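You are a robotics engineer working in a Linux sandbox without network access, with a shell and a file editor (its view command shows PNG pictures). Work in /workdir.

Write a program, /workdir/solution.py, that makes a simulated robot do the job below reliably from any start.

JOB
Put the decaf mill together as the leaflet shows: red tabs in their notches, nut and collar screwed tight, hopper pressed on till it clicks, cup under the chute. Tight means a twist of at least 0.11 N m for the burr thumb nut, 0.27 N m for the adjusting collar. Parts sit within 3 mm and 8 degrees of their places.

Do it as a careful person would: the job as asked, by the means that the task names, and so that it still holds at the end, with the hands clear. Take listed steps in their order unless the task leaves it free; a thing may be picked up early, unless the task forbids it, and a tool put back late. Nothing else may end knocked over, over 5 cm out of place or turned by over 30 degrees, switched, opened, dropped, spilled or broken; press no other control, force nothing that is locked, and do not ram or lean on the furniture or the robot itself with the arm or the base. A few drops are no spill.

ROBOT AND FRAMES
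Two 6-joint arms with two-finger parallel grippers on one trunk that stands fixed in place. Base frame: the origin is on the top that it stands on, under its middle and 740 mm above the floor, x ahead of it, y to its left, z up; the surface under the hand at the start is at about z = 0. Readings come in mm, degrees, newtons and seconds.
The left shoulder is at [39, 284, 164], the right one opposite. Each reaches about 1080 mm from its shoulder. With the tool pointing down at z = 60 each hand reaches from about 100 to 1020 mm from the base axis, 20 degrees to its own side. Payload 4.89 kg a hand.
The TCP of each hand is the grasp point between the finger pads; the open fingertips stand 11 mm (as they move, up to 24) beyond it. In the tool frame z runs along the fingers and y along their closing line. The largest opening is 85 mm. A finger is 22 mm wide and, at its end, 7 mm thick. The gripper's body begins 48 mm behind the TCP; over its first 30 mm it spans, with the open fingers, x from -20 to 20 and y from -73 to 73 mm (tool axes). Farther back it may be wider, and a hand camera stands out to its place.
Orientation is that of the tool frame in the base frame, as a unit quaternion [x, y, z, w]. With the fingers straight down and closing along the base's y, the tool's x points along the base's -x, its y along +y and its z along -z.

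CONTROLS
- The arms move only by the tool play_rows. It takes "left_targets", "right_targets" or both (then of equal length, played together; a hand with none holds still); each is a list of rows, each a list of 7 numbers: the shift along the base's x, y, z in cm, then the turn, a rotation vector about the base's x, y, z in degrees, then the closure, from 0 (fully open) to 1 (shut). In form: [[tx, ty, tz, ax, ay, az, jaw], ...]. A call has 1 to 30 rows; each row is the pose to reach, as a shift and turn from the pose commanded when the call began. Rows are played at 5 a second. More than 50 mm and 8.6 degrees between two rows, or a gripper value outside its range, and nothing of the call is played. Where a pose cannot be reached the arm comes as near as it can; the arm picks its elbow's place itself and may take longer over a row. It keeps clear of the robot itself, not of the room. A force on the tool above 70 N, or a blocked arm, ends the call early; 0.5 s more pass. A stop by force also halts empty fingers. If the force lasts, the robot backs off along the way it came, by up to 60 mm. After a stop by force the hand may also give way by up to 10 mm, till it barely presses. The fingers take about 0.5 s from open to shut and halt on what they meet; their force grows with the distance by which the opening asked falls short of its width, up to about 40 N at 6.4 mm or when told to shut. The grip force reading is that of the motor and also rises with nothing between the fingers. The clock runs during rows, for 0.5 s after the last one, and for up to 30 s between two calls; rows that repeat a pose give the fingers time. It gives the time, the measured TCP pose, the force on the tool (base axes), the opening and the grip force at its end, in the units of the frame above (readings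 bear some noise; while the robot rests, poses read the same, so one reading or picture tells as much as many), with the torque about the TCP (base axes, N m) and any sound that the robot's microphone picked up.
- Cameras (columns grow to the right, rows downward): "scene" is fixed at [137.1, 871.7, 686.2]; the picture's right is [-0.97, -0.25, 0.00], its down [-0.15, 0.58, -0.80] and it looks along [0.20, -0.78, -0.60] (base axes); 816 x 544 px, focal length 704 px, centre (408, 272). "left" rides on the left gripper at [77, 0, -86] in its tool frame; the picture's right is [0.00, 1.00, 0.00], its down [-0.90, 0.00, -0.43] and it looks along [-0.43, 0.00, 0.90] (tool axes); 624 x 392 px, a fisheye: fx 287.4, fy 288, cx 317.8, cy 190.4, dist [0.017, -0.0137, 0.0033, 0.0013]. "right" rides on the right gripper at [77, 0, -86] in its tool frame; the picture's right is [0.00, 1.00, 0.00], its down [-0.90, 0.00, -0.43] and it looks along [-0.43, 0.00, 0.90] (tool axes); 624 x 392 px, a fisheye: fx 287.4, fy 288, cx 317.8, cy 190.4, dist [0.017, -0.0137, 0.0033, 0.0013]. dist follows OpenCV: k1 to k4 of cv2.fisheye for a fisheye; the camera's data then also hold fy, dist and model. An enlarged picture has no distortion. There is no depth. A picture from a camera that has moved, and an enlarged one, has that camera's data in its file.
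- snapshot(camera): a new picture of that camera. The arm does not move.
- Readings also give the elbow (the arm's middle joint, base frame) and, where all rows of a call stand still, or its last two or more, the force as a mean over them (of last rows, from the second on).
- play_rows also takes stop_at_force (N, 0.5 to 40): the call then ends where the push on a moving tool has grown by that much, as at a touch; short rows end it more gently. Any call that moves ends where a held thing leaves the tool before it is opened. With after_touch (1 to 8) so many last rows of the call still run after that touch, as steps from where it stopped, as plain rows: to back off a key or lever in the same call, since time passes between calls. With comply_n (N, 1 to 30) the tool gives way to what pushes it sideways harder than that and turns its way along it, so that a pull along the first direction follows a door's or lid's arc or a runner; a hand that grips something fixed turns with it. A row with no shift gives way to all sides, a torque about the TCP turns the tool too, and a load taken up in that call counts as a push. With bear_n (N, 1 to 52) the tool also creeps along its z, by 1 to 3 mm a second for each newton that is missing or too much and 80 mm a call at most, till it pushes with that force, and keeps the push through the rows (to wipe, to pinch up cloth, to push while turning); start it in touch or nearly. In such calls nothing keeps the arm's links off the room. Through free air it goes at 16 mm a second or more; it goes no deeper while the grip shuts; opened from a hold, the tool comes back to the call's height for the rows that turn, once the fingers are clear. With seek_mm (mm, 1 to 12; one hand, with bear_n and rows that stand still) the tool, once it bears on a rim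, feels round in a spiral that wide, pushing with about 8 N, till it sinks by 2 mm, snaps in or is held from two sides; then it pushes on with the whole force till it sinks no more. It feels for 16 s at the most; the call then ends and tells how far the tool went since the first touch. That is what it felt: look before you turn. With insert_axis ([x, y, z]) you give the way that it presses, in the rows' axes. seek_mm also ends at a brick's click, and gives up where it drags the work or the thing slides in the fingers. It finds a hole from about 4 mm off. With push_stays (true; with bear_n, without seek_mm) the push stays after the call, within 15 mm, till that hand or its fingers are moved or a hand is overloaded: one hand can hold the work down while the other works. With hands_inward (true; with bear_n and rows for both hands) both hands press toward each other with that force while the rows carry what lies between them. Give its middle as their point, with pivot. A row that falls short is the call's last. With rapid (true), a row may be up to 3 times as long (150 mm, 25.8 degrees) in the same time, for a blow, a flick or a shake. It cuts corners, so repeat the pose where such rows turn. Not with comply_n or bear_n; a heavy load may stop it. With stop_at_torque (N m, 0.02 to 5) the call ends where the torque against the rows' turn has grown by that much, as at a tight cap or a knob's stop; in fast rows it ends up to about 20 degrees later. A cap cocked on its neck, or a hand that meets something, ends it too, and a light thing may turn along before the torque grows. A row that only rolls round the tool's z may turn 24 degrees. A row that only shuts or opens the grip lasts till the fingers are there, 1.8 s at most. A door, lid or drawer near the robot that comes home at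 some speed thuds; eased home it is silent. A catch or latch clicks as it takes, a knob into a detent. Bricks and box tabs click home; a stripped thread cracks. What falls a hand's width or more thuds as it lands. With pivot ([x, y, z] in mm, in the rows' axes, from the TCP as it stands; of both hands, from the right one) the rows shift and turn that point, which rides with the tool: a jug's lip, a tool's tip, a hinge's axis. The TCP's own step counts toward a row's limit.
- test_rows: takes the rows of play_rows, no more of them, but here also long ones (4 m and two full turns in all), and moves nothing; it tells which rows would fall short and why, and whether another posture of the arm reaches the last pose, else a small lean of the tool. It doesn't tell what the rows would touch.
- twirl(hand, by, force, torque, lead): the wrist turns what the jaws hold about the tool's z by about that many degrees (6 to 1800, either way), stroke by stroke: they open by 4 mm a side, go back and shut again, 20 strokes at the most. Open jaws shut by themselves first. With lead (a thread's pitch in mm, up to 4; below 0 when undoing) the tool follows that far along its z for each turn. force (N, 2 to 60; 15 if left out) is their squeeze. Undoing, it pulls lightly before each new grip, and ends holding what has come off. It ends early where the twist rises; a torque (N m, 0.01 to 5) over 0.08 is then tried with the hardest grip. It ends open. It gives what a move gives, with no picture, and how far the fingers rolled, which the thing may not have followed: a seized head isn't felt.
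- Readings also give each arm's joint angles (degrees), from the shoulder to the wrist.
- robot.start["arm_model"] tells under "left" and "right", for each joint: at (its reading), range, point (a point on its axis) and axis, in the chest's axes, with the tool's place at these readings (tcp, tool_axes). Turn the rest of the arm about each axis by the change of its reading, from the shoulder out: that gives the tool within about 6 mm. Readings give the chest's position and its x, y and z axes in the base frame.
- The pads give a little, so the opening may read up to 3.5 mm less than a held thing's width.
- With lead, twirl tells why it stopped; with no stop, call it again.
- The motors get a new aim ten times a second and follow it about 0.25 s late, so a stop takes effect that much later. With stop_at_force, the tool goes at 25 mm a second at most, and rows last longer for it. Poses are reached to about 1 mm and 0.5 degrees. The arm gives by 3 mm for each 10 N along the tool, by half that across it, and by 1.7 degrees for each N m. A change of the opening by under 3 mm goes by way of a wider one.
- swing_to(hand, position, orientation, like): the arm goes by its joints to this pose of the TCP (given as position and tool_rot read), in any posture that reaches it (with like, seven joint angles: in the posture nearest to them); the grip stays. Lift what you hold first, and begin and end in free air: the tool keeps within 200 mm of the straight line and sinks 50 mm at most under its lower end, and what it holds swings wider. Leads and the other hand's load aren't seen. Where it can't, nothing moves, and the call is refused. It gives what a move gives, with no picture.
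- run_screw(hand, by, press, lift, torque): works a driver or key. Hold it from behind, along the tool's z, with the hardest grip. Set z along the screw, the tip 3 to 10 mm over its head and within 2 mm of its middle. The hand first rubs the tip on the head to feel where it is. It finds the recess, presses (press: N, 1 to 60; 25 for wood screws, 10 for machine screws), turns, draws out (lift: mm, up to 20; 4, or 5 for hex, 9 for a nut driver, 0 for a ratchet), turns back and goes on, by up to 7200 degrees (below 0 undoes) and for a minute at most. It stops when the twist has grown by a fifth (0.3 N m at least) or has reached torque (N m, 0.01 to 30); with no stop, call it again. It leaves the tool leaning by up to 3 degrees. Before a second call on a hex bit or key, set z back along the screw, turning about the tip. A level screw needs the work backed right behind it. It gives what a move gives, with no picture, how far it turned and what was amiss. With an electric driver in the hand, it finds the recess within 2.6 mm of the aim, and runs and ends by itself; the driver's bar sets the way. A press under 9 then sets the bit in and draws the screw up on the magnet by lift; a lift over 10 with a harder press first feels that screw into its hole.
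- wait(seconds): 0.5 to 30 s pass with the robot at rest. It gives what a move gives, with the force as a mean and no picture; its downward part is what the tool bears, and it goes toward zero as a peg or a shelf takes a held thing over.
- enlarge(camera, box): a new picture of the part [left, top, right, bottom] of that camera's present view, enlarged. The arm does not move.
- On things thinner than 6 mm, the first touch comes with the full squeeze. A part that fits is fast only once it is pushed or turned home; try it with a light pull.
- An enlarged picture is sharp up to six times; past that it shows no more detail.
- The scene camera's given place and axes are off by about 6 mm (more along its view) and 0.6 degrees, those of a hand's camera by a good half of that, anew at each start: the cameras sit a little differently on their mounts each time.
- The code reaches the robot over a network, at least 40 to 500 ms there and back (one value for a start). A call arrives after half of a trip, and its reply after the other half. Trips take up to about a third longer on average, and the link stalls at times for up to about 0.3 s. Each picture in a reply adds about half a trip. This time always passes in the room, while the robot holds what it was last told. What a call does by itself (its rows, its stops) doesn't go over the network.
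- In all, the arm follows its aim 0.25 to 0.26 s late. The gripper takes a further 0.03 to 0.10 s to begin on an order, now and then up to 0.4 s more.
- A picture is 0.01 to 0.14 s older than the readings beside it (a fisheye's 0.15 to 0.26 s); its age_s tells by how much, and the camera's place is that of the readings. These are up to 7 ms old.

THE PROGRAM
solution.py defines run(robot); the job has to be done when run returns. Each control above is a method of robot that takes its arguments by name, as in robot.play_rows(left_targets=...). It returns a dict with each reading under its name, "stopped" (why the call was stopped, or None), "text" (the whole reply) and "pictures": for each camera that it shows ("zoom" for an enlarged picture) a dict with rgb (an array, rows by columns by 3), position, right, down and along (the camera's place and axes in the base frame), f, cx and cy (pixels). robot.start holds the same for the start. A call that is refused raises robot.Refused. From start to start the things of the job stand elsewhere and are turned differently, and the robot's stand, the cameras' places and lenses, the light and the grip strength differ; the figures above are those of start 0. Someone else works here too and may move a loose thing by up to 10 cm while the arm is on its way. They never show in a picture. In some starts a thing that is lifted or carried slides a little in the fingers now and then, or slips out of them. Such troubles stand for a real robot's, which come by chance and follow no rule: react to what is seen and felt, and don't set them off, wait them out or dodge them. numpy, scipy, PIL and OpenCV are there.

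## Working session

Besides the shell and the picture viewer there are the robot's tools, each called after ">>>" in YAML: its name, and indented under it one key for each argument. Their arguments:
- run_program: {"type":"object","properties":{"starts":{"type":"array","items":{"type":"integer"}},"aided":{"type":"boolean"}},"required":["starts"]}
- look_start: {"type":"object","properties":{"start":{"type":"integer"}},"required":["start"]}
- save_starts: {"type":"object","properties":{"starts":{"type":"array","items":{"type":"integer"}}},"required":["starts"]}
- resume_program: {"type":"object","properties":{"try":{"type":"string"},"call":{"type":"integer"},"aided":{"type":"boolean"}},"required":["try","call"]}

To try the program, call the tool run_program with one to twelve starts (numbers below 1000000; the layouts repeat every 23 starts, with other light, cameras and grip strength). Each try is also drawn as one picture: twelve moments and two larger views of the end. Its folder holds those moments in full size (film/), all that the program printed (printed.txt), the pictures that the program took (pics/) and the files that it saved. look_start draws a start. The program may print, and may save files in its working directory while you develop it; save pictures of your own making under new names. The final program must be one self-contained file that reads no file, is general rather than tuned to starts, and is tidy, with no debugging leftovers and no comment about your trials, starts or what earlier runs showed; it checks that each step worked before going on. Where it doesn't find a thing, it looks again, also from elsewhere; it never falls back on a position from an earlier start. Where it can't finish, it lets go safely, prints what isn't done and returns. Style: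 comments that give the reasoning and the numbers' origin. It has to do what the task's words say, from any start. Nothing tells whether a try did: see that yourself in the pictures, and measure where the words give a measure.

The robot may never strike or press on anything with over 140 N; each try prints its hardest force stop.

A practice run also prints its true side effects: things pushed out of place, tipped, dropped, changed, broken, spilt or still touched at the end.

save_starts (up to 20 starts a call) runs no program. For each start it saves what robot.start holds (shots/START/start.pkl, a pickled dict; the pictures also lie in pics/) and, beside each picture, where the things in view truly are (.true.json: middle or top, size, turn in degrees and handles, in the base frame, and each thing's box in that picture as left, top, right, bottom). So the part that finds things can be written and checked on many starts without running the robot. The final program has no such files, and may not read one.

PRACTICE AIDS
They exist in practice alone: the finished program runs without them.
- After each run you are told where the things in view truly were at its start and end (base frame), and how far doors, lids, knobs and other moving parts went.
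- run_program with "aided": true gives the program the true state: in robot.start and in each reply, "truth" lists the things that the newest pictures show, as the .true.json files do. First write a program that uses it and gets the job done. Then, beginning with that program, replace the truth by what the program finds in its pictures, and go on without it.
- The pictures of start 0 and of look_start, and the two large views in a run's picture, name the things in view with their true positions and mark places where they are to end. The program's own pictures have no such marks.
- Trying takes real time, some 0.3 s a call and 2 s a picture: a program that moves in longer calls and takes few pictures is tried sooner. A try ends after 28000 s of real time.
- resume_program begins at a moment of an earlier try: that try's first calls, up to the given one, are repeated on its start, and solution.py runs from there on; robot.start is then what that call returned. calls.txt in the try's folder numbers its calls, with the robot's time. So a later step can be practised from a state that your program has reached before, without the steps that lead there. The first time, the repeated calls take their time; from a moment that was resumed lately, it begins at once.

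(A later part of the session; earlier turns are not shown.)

```bash
cd /workdir; cat src/5_rig.py
```

```text
class Rig:
    """The robot's controls, in poses of the base frame, with paths kept clear of the room."""

    ROOMY = 14  # mm kept from everything on the way; long moves end up to 3 mm off
    SHY = 18  # and so much more from the big links, or the robot's own guard stops the arm short

    def __init__(self, robot):
        self.robot, self.now = robot, robot.start
        self.jaw = {hand: float(np.clip(1 - self.gap(hand) / 85, 0, 1)) for hand in HANDS}
        self.held = dict.fromkeys(HANDS)  # a part's name and its pose in the tool frame
        self.room = {}  # name: list of Blocks
        self.floor = 0.0  # the wrist and hand stay above this height
        self.mounts = {hand: Pose() for hand in HANDS}  # true camera, seen from the stated one
        self.lens = {hand: robot.start["pictures"][hand] for hand in HANDS}
        self.camera = {hand: self.tool(hand).inverse() @ camera_pose(self.lens[hand]) for hand in HANDS}
        self.random = np.random.default_rng(0)
        self.at_rest = True
        self.latched = False  # by ear: the hopper snaps as its catch takes, and pops as it lets go

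    # --- readings

    def tool(self, hand):
        return Pose(self.now[hand + "_position"], Rotation.from_quat(self.now[hand + "_tool_rot"]).as_matrix())

    def joints(self, hand):
        return np.delete(np.array(self.now[hand + "_joint angles"], float), 2)  # the third is a dummy

    def gap(self, hand):
        return float(self.now[hand + "_finger_gap"])

    def force(self, hand):
        return np.array(self.now[hand + "_force"], float)

    def call(self, control, **arguments):
        """Work a control; gives the reason for a stop, or None."""
        try:
            self.now = getattr(self.robot, control)(**arguments)
        except self.robot.Refused as refusal:
            raise Trouble(f"{control} was refused: {refusal}") from refusal
        self.at_rest = control == "wait"
        for sound in re.findall("snap|pop", str(self.now.get("heard"))):
            self.latched = sound == "snap"
        if "left the tool" in (self.now["stopped"] or ""):
            raise Trouble("it slipped out of the fingers")
        return self.now["stopped"]

    # --- pictures

    def aiming(self, hand, point, R, distance, up=0.0, right=0.0):
        """The tool pose that has `point` on the camera's axis, or so many degrees off it."""
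        return Pose(point - R @ self.camera[hand](distance * (turn(up * X + right * Y) @ Z)), R)

    def rest(self):
        """A picture is 0.2 s older than its readings, and after a move the arm still settles."""
        if not self.at_rest:
            self.call("wait", seconds=0.5)

    def enlarge(self, hand, box):
        self.rest()
        box = np.clip(np.round(box), 0, [624, 392, 624, 392]).astype(int).tolist()
        data = self.robot.enlarge(camera=hand, box=box)["pictures"]["zoom"]
        # The camera's place and the TCP's are read with biases of their own, up to a millimetre
        # apart, so all goes by the TCP's. The camera's axes, though, come with more digits.
        tool = Pose(self.tool(hand).p, camera_pose(data).R @ self.camera[hand].R.T)
        return Picture({**data, "position": tool(self.camera[hand].p)}, hand, self.mounts, tool, self.gap(hand))

    def photo(self, hand, point, radius):
        """An enlarged picture of the ball of this radius round a point."""
        q = (self.tool(hand) @ self.camera[hand] @ self.mounts[hand]).inverse()(point)
        lens = self.lens[hand]
        off_axis = np.arctan2(np.hypot(q[0], q[1]), q[2])  # the fisheye is equidistant to 1 %
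        middle = np.array([lens["cx"], lens["cy"]]) + lens["f"] * off_axis * unit(q[:2])
        half = np.clip(lens["f"] * np.arctan(radius / norm(q)), 48, 150)  # 48: no more detail below
        middle = np.clip(middle, half, np.array([624, 392]) - half)
        return self.enlarge(hand, np.concatenate([middle - half, middle + half]))

    # --- moves

    def rows(self, hand, start, poses):
        return {hand + "_targets": [[*((pose.p - start.p) / 10).tolist(), *turn_of(pose.R @ start.R.T).tolist(), self.jaw[hand]]
                                    for pose in poses]}

    def allows(self, hand, poses):
        """Whether the robot's own guard would let the tool through these poses."""
        return "every row is in reach" in self.robot.test_rows(**self.rows(hand, self.tool(hand), poses))["text"]

    def play(self, hand, poses, **options):
        """Run through tool poses; gives the reason for a stop, or None."""
        poses = [self.tool(hand), *poses]
        for first in range(1, len(poses), 30):
            if self.call("play_rows", **self.rows(hand, poses[first - 1], poses[first:first + 30]), **options):
                break
        return self.now["stopped"]

    def line(self, hand, goal, step=20.0, degrees=6.0, **options):
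        """Go straight to a pose, `step` mm or `degrees` a row (rows are 0.2 s)."""
        start = self.tool(hand)
        count = int(np.ceil(max(norm(goal.p - start.p) / step, norm(turn_of(goal.R @ start.R.T)) / degrees, 1)))
        return self.play(hand, [start.toward(goal, k / count) for k in range(1, count + 1)], **options)

    def glide(self, hand, goal, step=20.0, **options):
        """A line through what should be free air."""
        stopped = self.line(hand, goal, step, **options)
        if stopped or norm(self.tool(hand).p - goal.p) > 6:
            raise Trouble(f"the {hand} hand was held up on its way ({stopped or 'out of reach'})")

    def settle(self, hand, goal):
        """Each move ends up to a millimetre off, so correct by the readings, ever more gently."""
        for attempt in range(5):
            tool = self.tool(hand)
            off = (goal.p - tool.p) @ goal.R
            if norm(off * [1, 1, 0.5]) < 0.55 + 0.15 * attempt and norm(turn_of(goal.R @ tool.R.T)) < 0.6:
                return
            self.glide(hand, tool.toward(goal, 0.5 if attempt else 0.9), step=4)

    def grip(self, hand, opening):
        self.jaw[hand] = float(np.clip(1 - opening / 85, 0, 1))
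        self.play(hand, [self.tool(hand)])

    def bear(self, hand, force, poses, **options):
        """Bear straight down through these poses, and then take the load off again."""
        self.play(hand, poses, bear_n=force, insert_axis=[0, 0, -1], **options)
        # The arm has given way: by 3 mm for 10 N along the tool, and by half that across it.
        tool = self.tool(hand)
        self.play(hand, [tool.shifted(tool.R @ (self.force(hand) @ tool.R * [0.15, 0.15, 0.3]))])

    def open_wide(self, hand):
        if self.gap(hand) < 80 and not self.held[hand]:
            self.rise(hand)
            self.grip(hand, 85)

    # --- paths

    def fence(self, ahead):
        """Keep the arms short of a wall ahead, and on the right within 250 mm of the arm's base."""
        self.room["walls"] = [Block(Pose(), (ahead, -3000, -100), (3000, 3000, 3000)),
                              Block(Pose(), (-3000, -3000, -100), (3000, -670, 3000))]

    def carried(self, hand):
        """Balls, in the tool frame, that fill the hand and what it holds."""
        balls = hand_balls(self.gap(hand))
        return np.vstack([balls, part_balls(*self.held[hand])]) if self.held[hand] else balls

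    def clearance(self, hand, joints, carried=None, ignore=(), partner=True, floor=None):
        """For rows of joint angles, the least distance (mm) to the room, the robot and itself."""
        carried = self.carried(hand) if carried is None else carried
        centres, radii, link = arm_balls(hand, joints, carried)
        least = self._apart(centres, radii, link >= 3, centres, radii + self.SHY, link <= 1)
        least = np.minimum(least, self._apart(centres, radii, link == 4, centres, radii, link == 2))
        balls, size, of = arm_balls(other(hand), self.joints(other(hand)), self.carried(other(hand)))
        counted = (of >= 0) if partner else np.arange(len(of)) < 4  # its first four cannot make way
        least = np.minimum(least, self._apart(centres, radii + self.SHY / 2 * (link <= 2), link >= 0,
                                              balls, size + self.SHY * (of <= 2), counted))
        floor = self.floor if floor is None else floor
        floors = np.where(radii > 8, max(floor, BOARD_BOX[1][2]), floor)  # only the fingertips go lower than a board
        least = np.minimum(least, (centres[:, :, 2] - radii - floors)[:, link > 1].min(axis=1))
        moving, size = centres[:, link > 0], radii[link > 0]
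        for block in MAST + FEET + [b for name, blocks in self.room.items() if name not in ignore for b in blocks]:
            least = np.minimum(least, (block.distance(moving) - size).min(axis=1))
        # Rows can only steer the arm while its wrist is well ahead of the base's axis.
        side, _, _, palm = links(joints)[:4]
        return np.minimum(least, np.sum((palm - BASE) * np.cross(side, Z), axis=1) - 70)

    @staticmethod
    def _apart(a, size_a, of_a, b, size_b, of_b):
        a, b = a[:, of_a], b[:, of_b]
        squares = (a * a).sum(-1)[:, :, None] + (b * b).sum(-1)[:, None] - 2 * a @ b.transpose(0, 2, 1)
        return (np.sqrt(np.maximum(squares, 0)) - size_a[of_a][:, None] - size_b[of_b]).min(axis=(1, 2))

    def rate(self, hand, tools, **conditions):
        """The clearance of each tool pose; far below zero for those out of reach."""
        found = [joints_for(hand, tool) for tool in tools]
        reached = [k for k, q in enumerate(found) if q is not None]
        least = np.full(len(tools), -999.0)
        for first in range(0, len(reached), 200):
            batch = reached[first:first + 200]
            least[batch] = self.clearance(hand, np.array([found[k] for k in batch]), **conditions)
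        return least

    def effort(self, hand, tools):
        """How far the joints have to turn, in all, to each of these reachable poses."""
        return np.abs([joints_for(hand, tool) for tool in tools] - self.joints(hand)) @ [1, 1, 1, 0.5, 0.5, 0.4]

    def find_path(self, hand, goal):
        """Joint waypoints to `goal`: direct, else over the top, else by two growing trees."""
        start = self.joints(hand)
        near_ends = np.minimum(self.clearance(hand, np.array([start, goal])), self.ROOMY) - 1

        def free(a, b):
            way = np.linspace(a, b, int(np.abs(b - a) @ [1, 1, 0.8, 0.4, 0.4, 0.15] / 1.2) + 2)
            # Near an end that is itself tight, ask for no more room than that end has.
            needed = [room + 0.7 * np.abs(way - end)[:, :5].max(axis=1) for room, end in zip(near_ends, (start, goal))]
            return bool(np.all(self.clearance(hand, way) >= np.minimum(np.minimum(*needed), self.ROOMY - 1)))

        def raised(joints, height):
            tool = tool_at(hand, joints)
            high = joints_for(hand, tool.shifted(Z * max(height - tool.p[2], 0)))
            return joints if high is None else high

        def shortened(path):
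            short = [path[0]]
            while len(path) > 1:
                path = path[next(k for k in range(len(path) - 1, 0, -1) if k == 1 or free(path[0], path[k])):]
                short.append(path[0])
            return short

        for height in (0, 150, 240, 330, 420):
            path = [start, raised(start, height), raised(goal, height), goal]
            if all(free(a, b) for a, b in zip(path, path[1:])):
                return shortened(path)
        trees = [[[start]], [[goal]]]  # each entry is a whole path from its root
        low = np.maximum(np.minimum(start, goal) - [50, 50, 50, 70, 25, 40], LOWEST)
        high = np.minimum(np.maximum(start, goal) + [50, 30, 30, 50, 25, 40], HIGHEST)
        for k in range(700):
            target = self.random.uniform(low, high)
            branch = min(trees[k % 2], key=lambda path: norm(path[-1] - target))
            target = branch[-1] + (target - branch[-1]) * min(1, self.random.uniform(10, 60) / norm(target - branch[-1]))
            if free(branch[-1], target):
                trees[k % 2].append(branch + [target])
                facing = min(trees[1 - k % 2], key=lambda path: norm(path[-1] - target))
                if free(facing[-1], target):
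                    path = branch + [target] + facing[::-1]
                    return shortened(path[::-1] if k % 2 else path)
        raise NoWay(f"no clear path for the {hand} arm")

    def follow(self, hand, path, speed):
        """Play joint waypoints as rows of at most `speed` mm, easing in and out of each leg."""
        poses, true_start = [], self.tool(hand)
        for a, b in zip(path, path[1:]):
            fine = [tool_at(hand, q) for q in np.linspace(a, b, 25)]
            effort = np.cumsum([0] + [max(norm(v.p - u.p) / speed, norm(turn_of(v.R @ u.R.T)) / 7.5,
                                          np.abs(b - a)[:4].max() / 24 / 7.0, 1e-6) for u, v in zip(fine, fine[1:])])
            count = int(np.ceil(effort[-1])) + 1
            strides = np.array([0.5] + [1] * (count - 2) + [0.5])
            shares = np.interp(np.cumsum(strides) / strides.sum() * effort[-1], effort, np.linspace(0, 1, 25))
            poses += [tool_at(hand, a + share * (b - a)) for share in shares]
        slip = true_start.p - tool_at(hand, path[0]).p  # the joints read to 0.1 degree only
        stopped = self.play(hand, [pose.shifted(slip) for pose in poses])
        if stopped or norm(self.tool(hand).p - poses[-1].p) > 12:
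            raise Trouble(f"the {hand} arm did not get where it was sent ({stopped})")

    def make_way(self, hand, tools):
        """Park the other arm, by the smallest move, where it leaves these tool poses free."""
        idle = other(hand)
        wanted = [q for q in (joints_for(hand, tool) for tool in tools) if q is not None]
        centres, radii, _ = arm_balls(hand, np.array(wanted), self.carried(hand))
        centres, radii = centres.reshape(1, -1, 3), np.tile(radii, len(wanted))

        def room_left(joints):
            balls, size, link = arm_balls(idle, joints, self.carried(idle))
            return self._apart(balls, size, link >= 0, centres, radii, radii > 0)

        present = self.joints(idle)
        enough = min(65, 0.9 * min(np.hypot(*(centres[0] - BASE * MIRROR[idle])[:, :2].T) - radii - 64))
        if room_left(present)[0] >= enough:
            return
        # Postures with the tool pointing down: an easy one, a drawn-in one and two upright ones.
        parks = np.array([(pan, lean, bend, lean + bend, 90, np.clip(present[5], -90, 90))
                          for pan in range(-150, 151, 15) for lean, bend in ((-15, 95), (-35, 105), (-25, 60), (-5, 25))],
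                         float)
        parks = parks[self.clearance(idle, parks) > 30]
        left = np.array([room_left(park)[0] for park in parks])
        cost = np.abs(parks - present) @ [1, 0.5, 0.5, 0, 0, 0] + 20 * np.maximum(enough - left, 0)
        for park in parks[np.argsort(cost)[:3]]:
            try:
                return self.follow(idle, self.find_path(idle, park), 42)
            except NoWay:
                continue
        raise NoWay(f"the {idle} arm cannot get out of the way")

    def lifted(self, hand, tool):
        """The pose straight above, at which all that the hand carries is at travelling height."""
        balls = self.carried(hand)
        return tool.shifted(Z * max(self.floor + self.ROOMY + 1 - np.min(tool(balls[:, :3])[:, 2] - balls[:, 3]), 0))

    def rise(self, hand):
        above = self.lifted(hand, self.tool(hand))
        if above.p[2] > self.tool(hand).p[2] + 4:
            self.glide(hand, above)

    def withdraw(self, hand):
        """Draw the arm in, high up on its own side."""
        self.rise(hand)
        self.follow(hand, self.find_path(hand, np.array([0.0, -25, 100, 75, 90, 0])), 30)

    def travel(self, hand, goal, then=()):
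        """Go to a tool pose by a clear path; `then` are poses that are to be free afterwards.

        Below travelling height the hand goes only straight up, or feels its way straight down."""
        above = self.lifted(hand, goal)
        joints = joints_for(hand, above)
        if joints is None:
            raise Trouble(f"a pose is out of the {hand} arm's reach")
        self.rise(hand)
        for crowded in (False, True):
            try:
                self.make_way(hand, [above, goal, *then])
                path = self.find_path(hand, joints)
                break
            except NoWay:
                if crowded:
                    raise
                self.withdraw(hand)  # with the arms close together, each may block the other
        self.follow(hand, path, 30 if self.held[hand] else 42)
        if above.p[2] > goal.p[2] + 1:
            self.glide(hand, goal, stop_at_force=6)
```

```bash
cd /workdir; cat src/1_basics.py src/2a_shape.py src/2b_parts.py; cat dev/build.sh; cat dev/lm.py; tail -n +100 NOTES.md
```

```text
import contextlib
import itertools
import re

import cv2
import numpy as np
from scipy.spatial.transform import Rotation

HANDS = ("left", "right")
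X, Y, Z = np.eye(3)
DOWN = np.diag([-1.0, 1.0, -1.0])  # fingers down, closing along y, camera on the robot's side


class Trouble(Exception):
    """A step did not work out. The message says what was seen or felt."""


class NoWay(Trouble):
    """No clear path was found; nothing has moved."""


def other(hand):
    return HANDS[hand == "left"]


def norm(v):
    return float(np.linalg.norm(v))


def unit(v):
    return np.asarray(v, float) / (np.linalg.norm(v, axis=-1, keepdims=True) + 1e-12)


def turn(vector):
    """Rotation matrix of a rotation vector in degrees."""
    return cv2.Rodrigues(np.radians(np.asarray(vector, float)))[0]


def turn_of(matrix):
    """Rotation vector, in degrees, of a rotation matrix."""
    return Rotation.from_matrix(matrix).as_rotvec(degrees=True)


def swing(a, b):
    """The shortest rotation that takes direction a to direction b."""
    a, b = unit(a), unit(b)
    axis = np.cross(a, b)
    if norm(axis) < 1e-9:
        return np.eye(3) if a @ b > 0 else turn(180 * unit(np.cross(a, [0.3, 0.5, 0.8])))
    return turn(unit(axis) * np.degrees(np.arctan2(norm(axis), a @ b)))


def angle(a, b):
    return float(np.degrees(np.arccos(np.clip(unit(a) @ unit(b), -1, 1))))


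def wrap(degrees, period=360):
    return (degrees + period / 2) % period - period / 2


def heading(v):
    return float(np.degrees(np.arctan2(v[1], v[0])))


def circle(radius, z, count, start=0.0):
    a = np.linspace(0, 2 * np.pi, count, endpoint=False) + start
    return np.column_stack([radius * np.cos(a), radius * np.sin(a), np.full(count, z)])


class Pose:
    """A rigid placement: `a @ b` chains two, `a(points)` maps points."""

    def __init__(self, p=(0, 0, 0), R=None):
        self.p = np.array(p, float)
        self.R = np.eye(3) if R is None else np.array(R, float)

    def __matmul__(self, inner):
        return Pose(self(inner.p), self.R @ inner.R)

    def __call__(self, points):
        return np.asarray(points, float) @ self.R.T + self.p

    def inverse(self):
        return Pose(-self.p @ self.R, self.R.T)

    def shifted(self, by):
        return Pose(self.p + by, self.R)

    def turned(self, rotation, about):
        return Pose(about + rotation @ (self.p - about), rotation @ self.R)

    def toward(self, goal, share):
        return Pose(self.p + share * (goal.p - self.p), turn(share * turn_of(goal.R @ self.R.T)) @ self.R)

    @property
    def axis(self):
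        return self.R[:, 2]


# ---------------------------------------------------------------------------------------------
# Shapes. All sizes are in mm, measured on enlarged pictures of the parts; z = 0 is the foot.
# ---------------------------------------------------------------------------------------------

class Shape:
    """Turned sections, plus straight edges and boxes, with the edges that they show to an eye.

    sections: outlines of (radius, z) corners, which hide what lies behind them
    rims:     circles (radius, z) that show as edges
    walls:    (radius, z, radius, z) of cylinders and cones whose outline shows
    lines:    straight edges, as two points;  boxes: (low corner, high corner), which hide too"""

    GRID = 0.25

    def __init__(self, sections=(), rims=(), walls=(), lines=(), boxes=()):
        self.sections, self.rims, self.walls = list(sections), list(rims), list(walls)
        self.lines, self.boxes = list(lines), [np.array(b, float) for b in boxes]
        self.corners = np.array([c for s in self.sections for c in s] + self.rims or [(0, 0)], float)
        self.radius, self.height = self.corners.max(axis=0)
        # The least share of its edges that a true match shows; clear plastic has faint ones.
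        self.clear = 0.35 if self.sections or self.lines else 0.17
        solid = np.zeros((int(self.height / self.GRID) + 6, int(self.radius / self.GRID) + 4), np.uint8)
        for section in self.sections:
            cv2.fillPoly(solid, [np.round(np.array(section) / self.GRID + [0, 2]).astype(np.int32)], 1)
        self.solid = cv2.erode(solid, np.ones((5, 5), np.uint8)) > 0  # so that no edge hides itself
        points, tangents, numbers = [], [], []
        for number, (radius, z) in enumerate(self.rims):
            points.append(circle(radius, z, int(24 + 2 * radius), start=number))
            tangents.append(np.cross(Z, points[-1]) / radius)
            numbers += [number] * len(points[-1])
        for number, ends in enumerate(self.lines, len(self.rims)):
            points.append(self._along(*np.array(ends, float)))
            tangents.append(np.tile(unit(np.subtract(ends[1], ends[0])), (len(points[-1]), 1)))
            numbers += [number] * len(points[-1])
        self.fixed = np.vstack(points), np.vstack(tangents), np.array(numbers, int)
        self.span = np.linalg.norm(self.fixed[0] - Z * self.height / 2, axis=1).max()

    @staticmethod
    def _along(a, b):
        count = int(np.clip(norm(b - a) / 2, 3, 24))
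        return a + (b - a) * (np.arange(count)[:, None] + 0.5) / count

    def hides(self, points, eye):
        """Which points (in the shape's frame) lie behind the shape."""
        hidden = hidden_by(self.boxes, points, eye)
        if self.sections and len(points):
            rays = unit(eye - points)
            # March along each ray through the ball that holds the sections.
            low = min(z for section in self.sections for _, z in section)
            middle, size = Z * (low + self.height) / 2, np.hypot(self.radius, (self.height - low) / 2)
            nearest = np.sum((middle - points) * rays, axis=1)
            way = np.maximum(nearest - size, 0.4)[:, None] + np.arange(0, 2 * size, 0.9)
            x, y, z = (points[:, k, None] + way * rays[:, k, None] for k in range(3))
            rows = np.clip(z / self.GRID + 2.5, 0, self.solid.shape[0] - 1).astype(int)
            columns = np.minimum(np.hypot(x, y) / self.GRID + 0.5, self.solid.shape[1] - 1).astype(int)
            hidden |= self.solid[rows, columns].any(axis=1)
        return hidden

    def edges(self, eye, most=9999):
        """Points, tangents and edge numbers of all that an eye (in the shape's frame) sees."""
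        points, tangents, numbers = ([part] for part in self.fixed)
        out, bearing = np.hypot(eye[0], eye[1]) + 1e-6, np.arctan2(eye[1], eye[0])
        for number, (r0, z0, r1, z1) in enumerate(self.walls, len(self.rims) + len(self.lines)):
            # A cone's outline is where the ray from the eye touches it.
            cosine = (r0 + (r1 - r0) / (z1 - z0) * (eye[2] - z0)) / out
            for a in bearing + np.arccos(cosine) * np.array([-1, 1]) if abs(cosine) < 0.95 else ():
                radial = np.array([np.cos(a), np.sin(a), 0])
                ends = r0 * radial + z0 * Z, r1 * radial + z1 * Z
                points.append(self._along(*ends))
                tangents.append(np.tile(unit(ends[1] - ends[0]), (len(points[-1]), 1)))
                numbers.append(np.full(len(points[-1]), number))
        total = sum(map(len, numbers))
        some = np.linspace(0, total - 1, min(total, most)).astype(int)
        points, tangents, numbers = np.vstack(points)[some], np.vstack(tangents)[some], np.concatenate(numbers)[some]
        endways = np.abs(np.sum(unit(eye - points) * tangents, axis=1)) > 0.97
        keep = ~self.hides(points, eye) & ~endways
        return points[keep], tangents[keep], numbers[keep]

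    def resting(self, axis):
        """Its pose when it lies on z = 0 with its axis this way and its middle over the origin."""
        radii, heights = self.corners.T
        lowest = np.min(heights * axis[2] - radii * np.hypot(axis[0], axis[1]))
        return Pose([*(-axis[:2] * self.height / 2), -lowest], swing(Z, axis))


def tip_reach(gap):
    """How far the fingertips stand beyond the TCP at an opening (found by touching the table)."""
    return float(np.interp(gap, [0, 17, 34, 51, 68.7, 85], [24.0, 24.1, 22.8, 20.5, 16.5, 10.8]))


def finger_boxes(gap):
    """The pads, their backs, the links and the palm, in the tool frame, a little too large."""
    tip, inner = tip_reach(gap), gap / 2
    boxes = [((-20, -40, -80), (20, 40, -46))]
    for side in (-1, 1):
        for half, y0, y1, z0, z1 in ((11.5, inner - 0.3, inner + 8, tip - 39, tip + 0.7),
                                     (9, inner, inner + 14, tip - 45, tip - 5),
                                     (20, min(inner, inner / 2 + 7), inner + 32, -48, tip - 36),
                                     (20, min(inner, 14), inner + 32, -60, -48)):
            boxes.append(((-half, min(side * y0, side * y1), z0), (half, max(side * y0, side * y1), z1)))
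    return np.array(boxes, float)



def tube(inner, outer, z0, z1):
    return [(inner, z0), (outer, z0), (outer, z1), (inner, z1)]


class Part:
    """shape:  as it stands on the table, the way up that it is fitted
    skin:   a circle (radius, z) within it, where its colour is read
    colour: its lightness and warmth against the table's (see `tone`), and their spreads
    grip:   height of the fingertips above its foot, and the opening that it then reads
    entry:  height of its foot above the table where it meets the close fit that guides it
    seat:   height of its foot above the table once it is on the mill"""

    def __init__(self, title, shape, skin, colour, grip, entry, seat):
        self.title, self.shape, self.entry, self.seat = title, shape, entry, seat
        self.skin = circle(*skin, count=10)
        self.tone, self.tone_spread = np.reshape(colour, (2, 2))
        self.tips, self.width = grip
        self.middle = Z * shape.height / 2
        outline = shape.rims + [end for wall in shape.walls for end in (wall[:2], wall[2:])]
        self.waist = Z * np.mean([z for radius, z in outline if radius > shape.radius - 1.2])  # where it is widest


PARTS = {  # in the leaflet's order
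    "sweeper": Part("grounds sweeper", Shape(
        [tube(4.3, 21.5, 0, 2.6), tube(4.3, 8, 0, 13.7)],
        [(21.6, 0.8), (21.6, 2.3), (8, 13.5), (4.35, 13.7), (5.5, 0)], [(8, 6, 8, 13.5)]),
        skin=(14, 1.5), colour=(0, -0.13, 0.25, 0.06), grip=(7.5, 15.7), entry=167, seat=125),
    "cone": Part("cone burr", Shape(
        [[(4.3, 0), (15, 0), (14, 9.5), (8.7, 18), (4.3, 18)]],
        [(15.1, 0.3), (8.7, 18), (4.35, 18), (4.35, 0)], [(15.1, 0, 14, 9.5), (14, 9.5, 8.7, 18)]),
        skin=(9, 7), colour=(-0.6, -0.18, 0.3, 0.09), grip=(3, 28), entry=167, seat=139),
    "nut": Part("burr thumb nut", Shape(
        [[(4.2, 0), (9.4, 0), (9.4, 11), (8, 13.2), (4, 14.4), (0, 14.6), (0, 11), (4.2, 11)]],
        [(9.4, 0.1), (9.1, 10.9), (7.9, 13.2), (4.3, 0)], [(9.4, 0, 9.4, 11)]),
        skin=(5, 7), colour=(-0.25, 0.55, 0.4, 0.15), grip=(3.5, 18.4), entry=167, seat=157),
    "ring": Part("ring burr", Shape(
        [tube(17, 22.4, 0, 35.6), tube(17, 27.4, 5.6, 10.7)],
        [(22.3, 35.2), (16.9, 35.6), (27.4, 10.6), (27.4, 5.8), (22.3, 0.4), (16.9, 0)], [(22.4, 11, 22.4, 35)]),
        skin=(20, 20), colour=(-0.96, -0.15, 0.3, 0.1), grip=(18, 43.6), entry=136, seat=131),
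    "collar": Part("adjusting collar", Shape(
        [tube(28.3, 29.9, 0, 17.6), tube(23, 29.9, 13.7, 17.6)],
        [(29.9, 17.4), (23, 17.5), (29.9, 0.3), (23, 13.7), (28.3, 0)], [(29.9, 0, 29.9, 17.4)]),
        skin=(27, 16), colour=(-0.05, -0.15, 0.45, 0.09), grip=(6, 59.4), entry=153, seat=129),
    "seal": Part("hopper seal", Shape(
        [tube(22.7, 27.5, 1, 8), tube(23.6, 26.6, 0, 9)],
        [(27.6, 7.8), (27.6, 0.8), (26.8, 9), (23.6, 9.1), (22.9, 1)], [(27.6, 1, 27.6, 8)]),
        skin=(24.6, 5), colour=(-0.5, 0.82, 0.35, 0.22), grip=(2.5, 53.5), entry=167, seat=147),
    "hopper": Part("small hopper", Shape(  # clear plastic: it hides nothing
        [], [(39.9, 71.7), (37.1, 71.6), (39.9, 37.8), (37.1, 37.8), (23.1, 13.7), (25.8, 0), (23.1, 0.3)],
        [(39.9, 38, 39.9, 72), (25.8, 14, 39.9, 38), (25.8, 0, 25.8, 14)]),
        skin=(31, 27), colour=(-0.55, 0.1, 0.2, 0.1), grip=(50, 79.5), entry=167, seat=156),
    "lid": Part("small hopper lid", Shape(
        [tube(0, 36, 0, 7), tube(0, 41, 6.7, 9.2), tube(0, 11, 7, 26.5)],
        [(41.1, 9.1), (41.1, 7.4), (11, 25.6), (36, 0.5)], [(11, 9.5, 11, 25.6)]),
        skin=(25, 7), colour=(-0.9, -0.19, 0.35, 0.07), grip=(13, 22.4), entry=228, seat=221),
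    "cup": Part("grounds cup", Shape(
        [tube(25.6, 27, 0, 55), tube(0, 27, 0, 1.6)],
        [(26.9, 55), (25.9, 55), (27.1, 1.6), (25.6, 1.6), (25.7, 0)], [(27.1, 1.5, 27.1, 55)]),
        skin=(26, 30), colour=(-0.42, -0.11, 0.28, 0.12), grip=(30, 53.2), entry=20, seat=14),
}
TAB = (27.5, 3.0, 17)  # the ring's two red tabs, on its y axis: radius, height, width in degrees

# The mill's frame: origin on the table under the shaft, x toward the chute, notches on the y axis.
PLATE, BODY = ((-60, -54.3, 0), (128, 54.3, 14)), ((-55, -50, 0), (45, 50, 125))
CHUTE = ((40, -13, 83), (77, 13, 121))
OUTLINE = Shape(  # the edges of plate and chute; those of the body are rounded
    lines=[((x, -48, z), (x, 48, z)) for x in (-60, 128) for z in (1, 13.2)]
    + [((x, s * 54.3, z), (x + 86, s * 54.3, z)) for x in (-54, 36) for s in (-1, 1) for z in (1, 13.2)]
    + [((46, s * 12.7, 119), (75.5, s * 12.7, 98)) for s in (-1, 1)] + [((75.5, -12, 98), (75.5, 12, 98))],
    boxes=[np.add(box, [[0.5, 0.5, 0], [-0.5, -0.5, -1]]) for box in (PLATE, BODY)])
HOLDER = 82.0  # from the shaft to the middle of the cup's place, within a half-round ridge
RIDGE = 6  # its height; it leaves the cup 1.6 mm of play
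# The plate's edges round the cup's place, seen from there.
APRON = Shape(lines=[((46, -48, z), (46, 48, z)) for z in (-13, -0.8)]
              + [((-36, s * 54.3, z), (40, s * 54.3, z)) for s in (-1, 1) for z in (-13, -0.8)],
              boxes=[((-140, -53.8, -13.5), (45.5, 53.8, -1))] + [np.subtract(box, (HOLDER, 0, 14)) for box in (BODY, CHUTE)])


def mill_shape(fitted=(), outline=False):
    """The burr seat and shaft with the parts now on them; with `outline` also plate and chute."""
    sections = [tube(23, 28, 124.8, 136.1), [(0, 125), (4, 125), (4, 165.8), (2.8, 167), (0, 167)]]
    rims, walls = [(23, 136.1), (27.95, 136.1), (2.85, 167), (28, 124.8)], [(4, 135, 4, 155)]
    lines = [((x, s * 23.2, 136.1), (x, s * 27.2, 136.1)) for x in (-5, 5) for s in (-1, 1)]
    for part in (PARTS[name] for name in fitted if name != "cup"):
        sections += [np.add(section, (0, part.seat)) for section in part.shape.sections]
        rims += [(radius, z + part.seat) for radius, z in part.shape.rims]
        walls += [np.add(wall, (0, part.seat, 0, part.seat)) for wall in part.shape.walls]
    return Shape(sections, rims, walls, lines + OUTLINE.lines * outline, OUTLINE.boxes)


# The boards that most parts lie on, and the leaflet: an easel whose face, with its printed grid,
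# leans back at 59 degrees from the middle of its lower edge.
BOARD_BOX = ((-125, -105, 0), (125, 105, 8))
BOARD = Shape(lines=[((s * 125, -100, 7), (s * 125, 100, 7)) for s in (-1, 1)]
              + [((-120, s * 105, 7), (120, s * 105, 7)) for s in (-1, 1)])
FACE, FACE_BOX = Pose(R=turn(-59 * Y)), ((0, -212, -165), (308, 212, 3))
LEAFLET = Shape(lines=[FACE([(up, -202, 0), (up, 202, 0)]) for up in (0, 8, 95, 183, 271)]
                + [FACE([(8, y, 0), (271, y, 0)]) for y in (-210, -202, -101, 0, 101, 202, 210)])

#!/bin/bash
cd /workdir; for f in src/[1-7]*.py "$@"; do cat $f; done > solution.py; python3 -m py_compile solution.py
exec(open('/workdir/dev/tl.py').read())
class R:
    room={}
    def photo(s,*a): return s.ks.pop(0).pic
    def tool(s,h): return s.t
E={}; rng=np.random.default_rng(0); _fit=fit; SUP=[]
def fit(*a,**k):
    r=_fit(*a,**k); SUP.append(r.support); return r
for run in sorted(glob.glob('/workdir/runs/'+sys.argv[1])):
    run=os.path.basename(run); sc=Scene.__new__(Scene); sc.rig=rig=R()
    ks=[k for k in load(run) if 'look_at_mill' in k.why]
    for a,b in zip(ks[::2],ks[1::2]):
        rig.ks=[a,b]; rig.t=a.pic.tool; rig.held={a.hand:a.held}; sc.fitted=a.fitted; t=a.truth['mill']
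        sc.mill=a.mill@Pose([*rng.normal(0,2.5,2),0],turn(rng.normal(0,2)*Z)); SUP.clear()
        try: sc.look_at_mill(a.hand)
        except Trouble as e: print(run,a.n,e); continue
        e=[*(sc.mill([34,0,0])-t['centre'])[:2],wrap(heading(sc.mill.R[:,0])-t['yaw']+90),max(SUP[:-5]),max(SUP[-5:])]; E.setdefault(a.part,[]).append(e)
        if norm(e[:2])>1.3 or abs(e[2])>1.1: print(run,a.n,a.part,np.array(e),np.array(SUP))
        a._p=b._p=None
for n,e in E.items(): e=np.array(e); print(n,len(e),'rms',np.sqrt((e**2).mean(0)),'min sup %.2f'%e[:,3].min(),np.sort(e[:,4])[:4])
```

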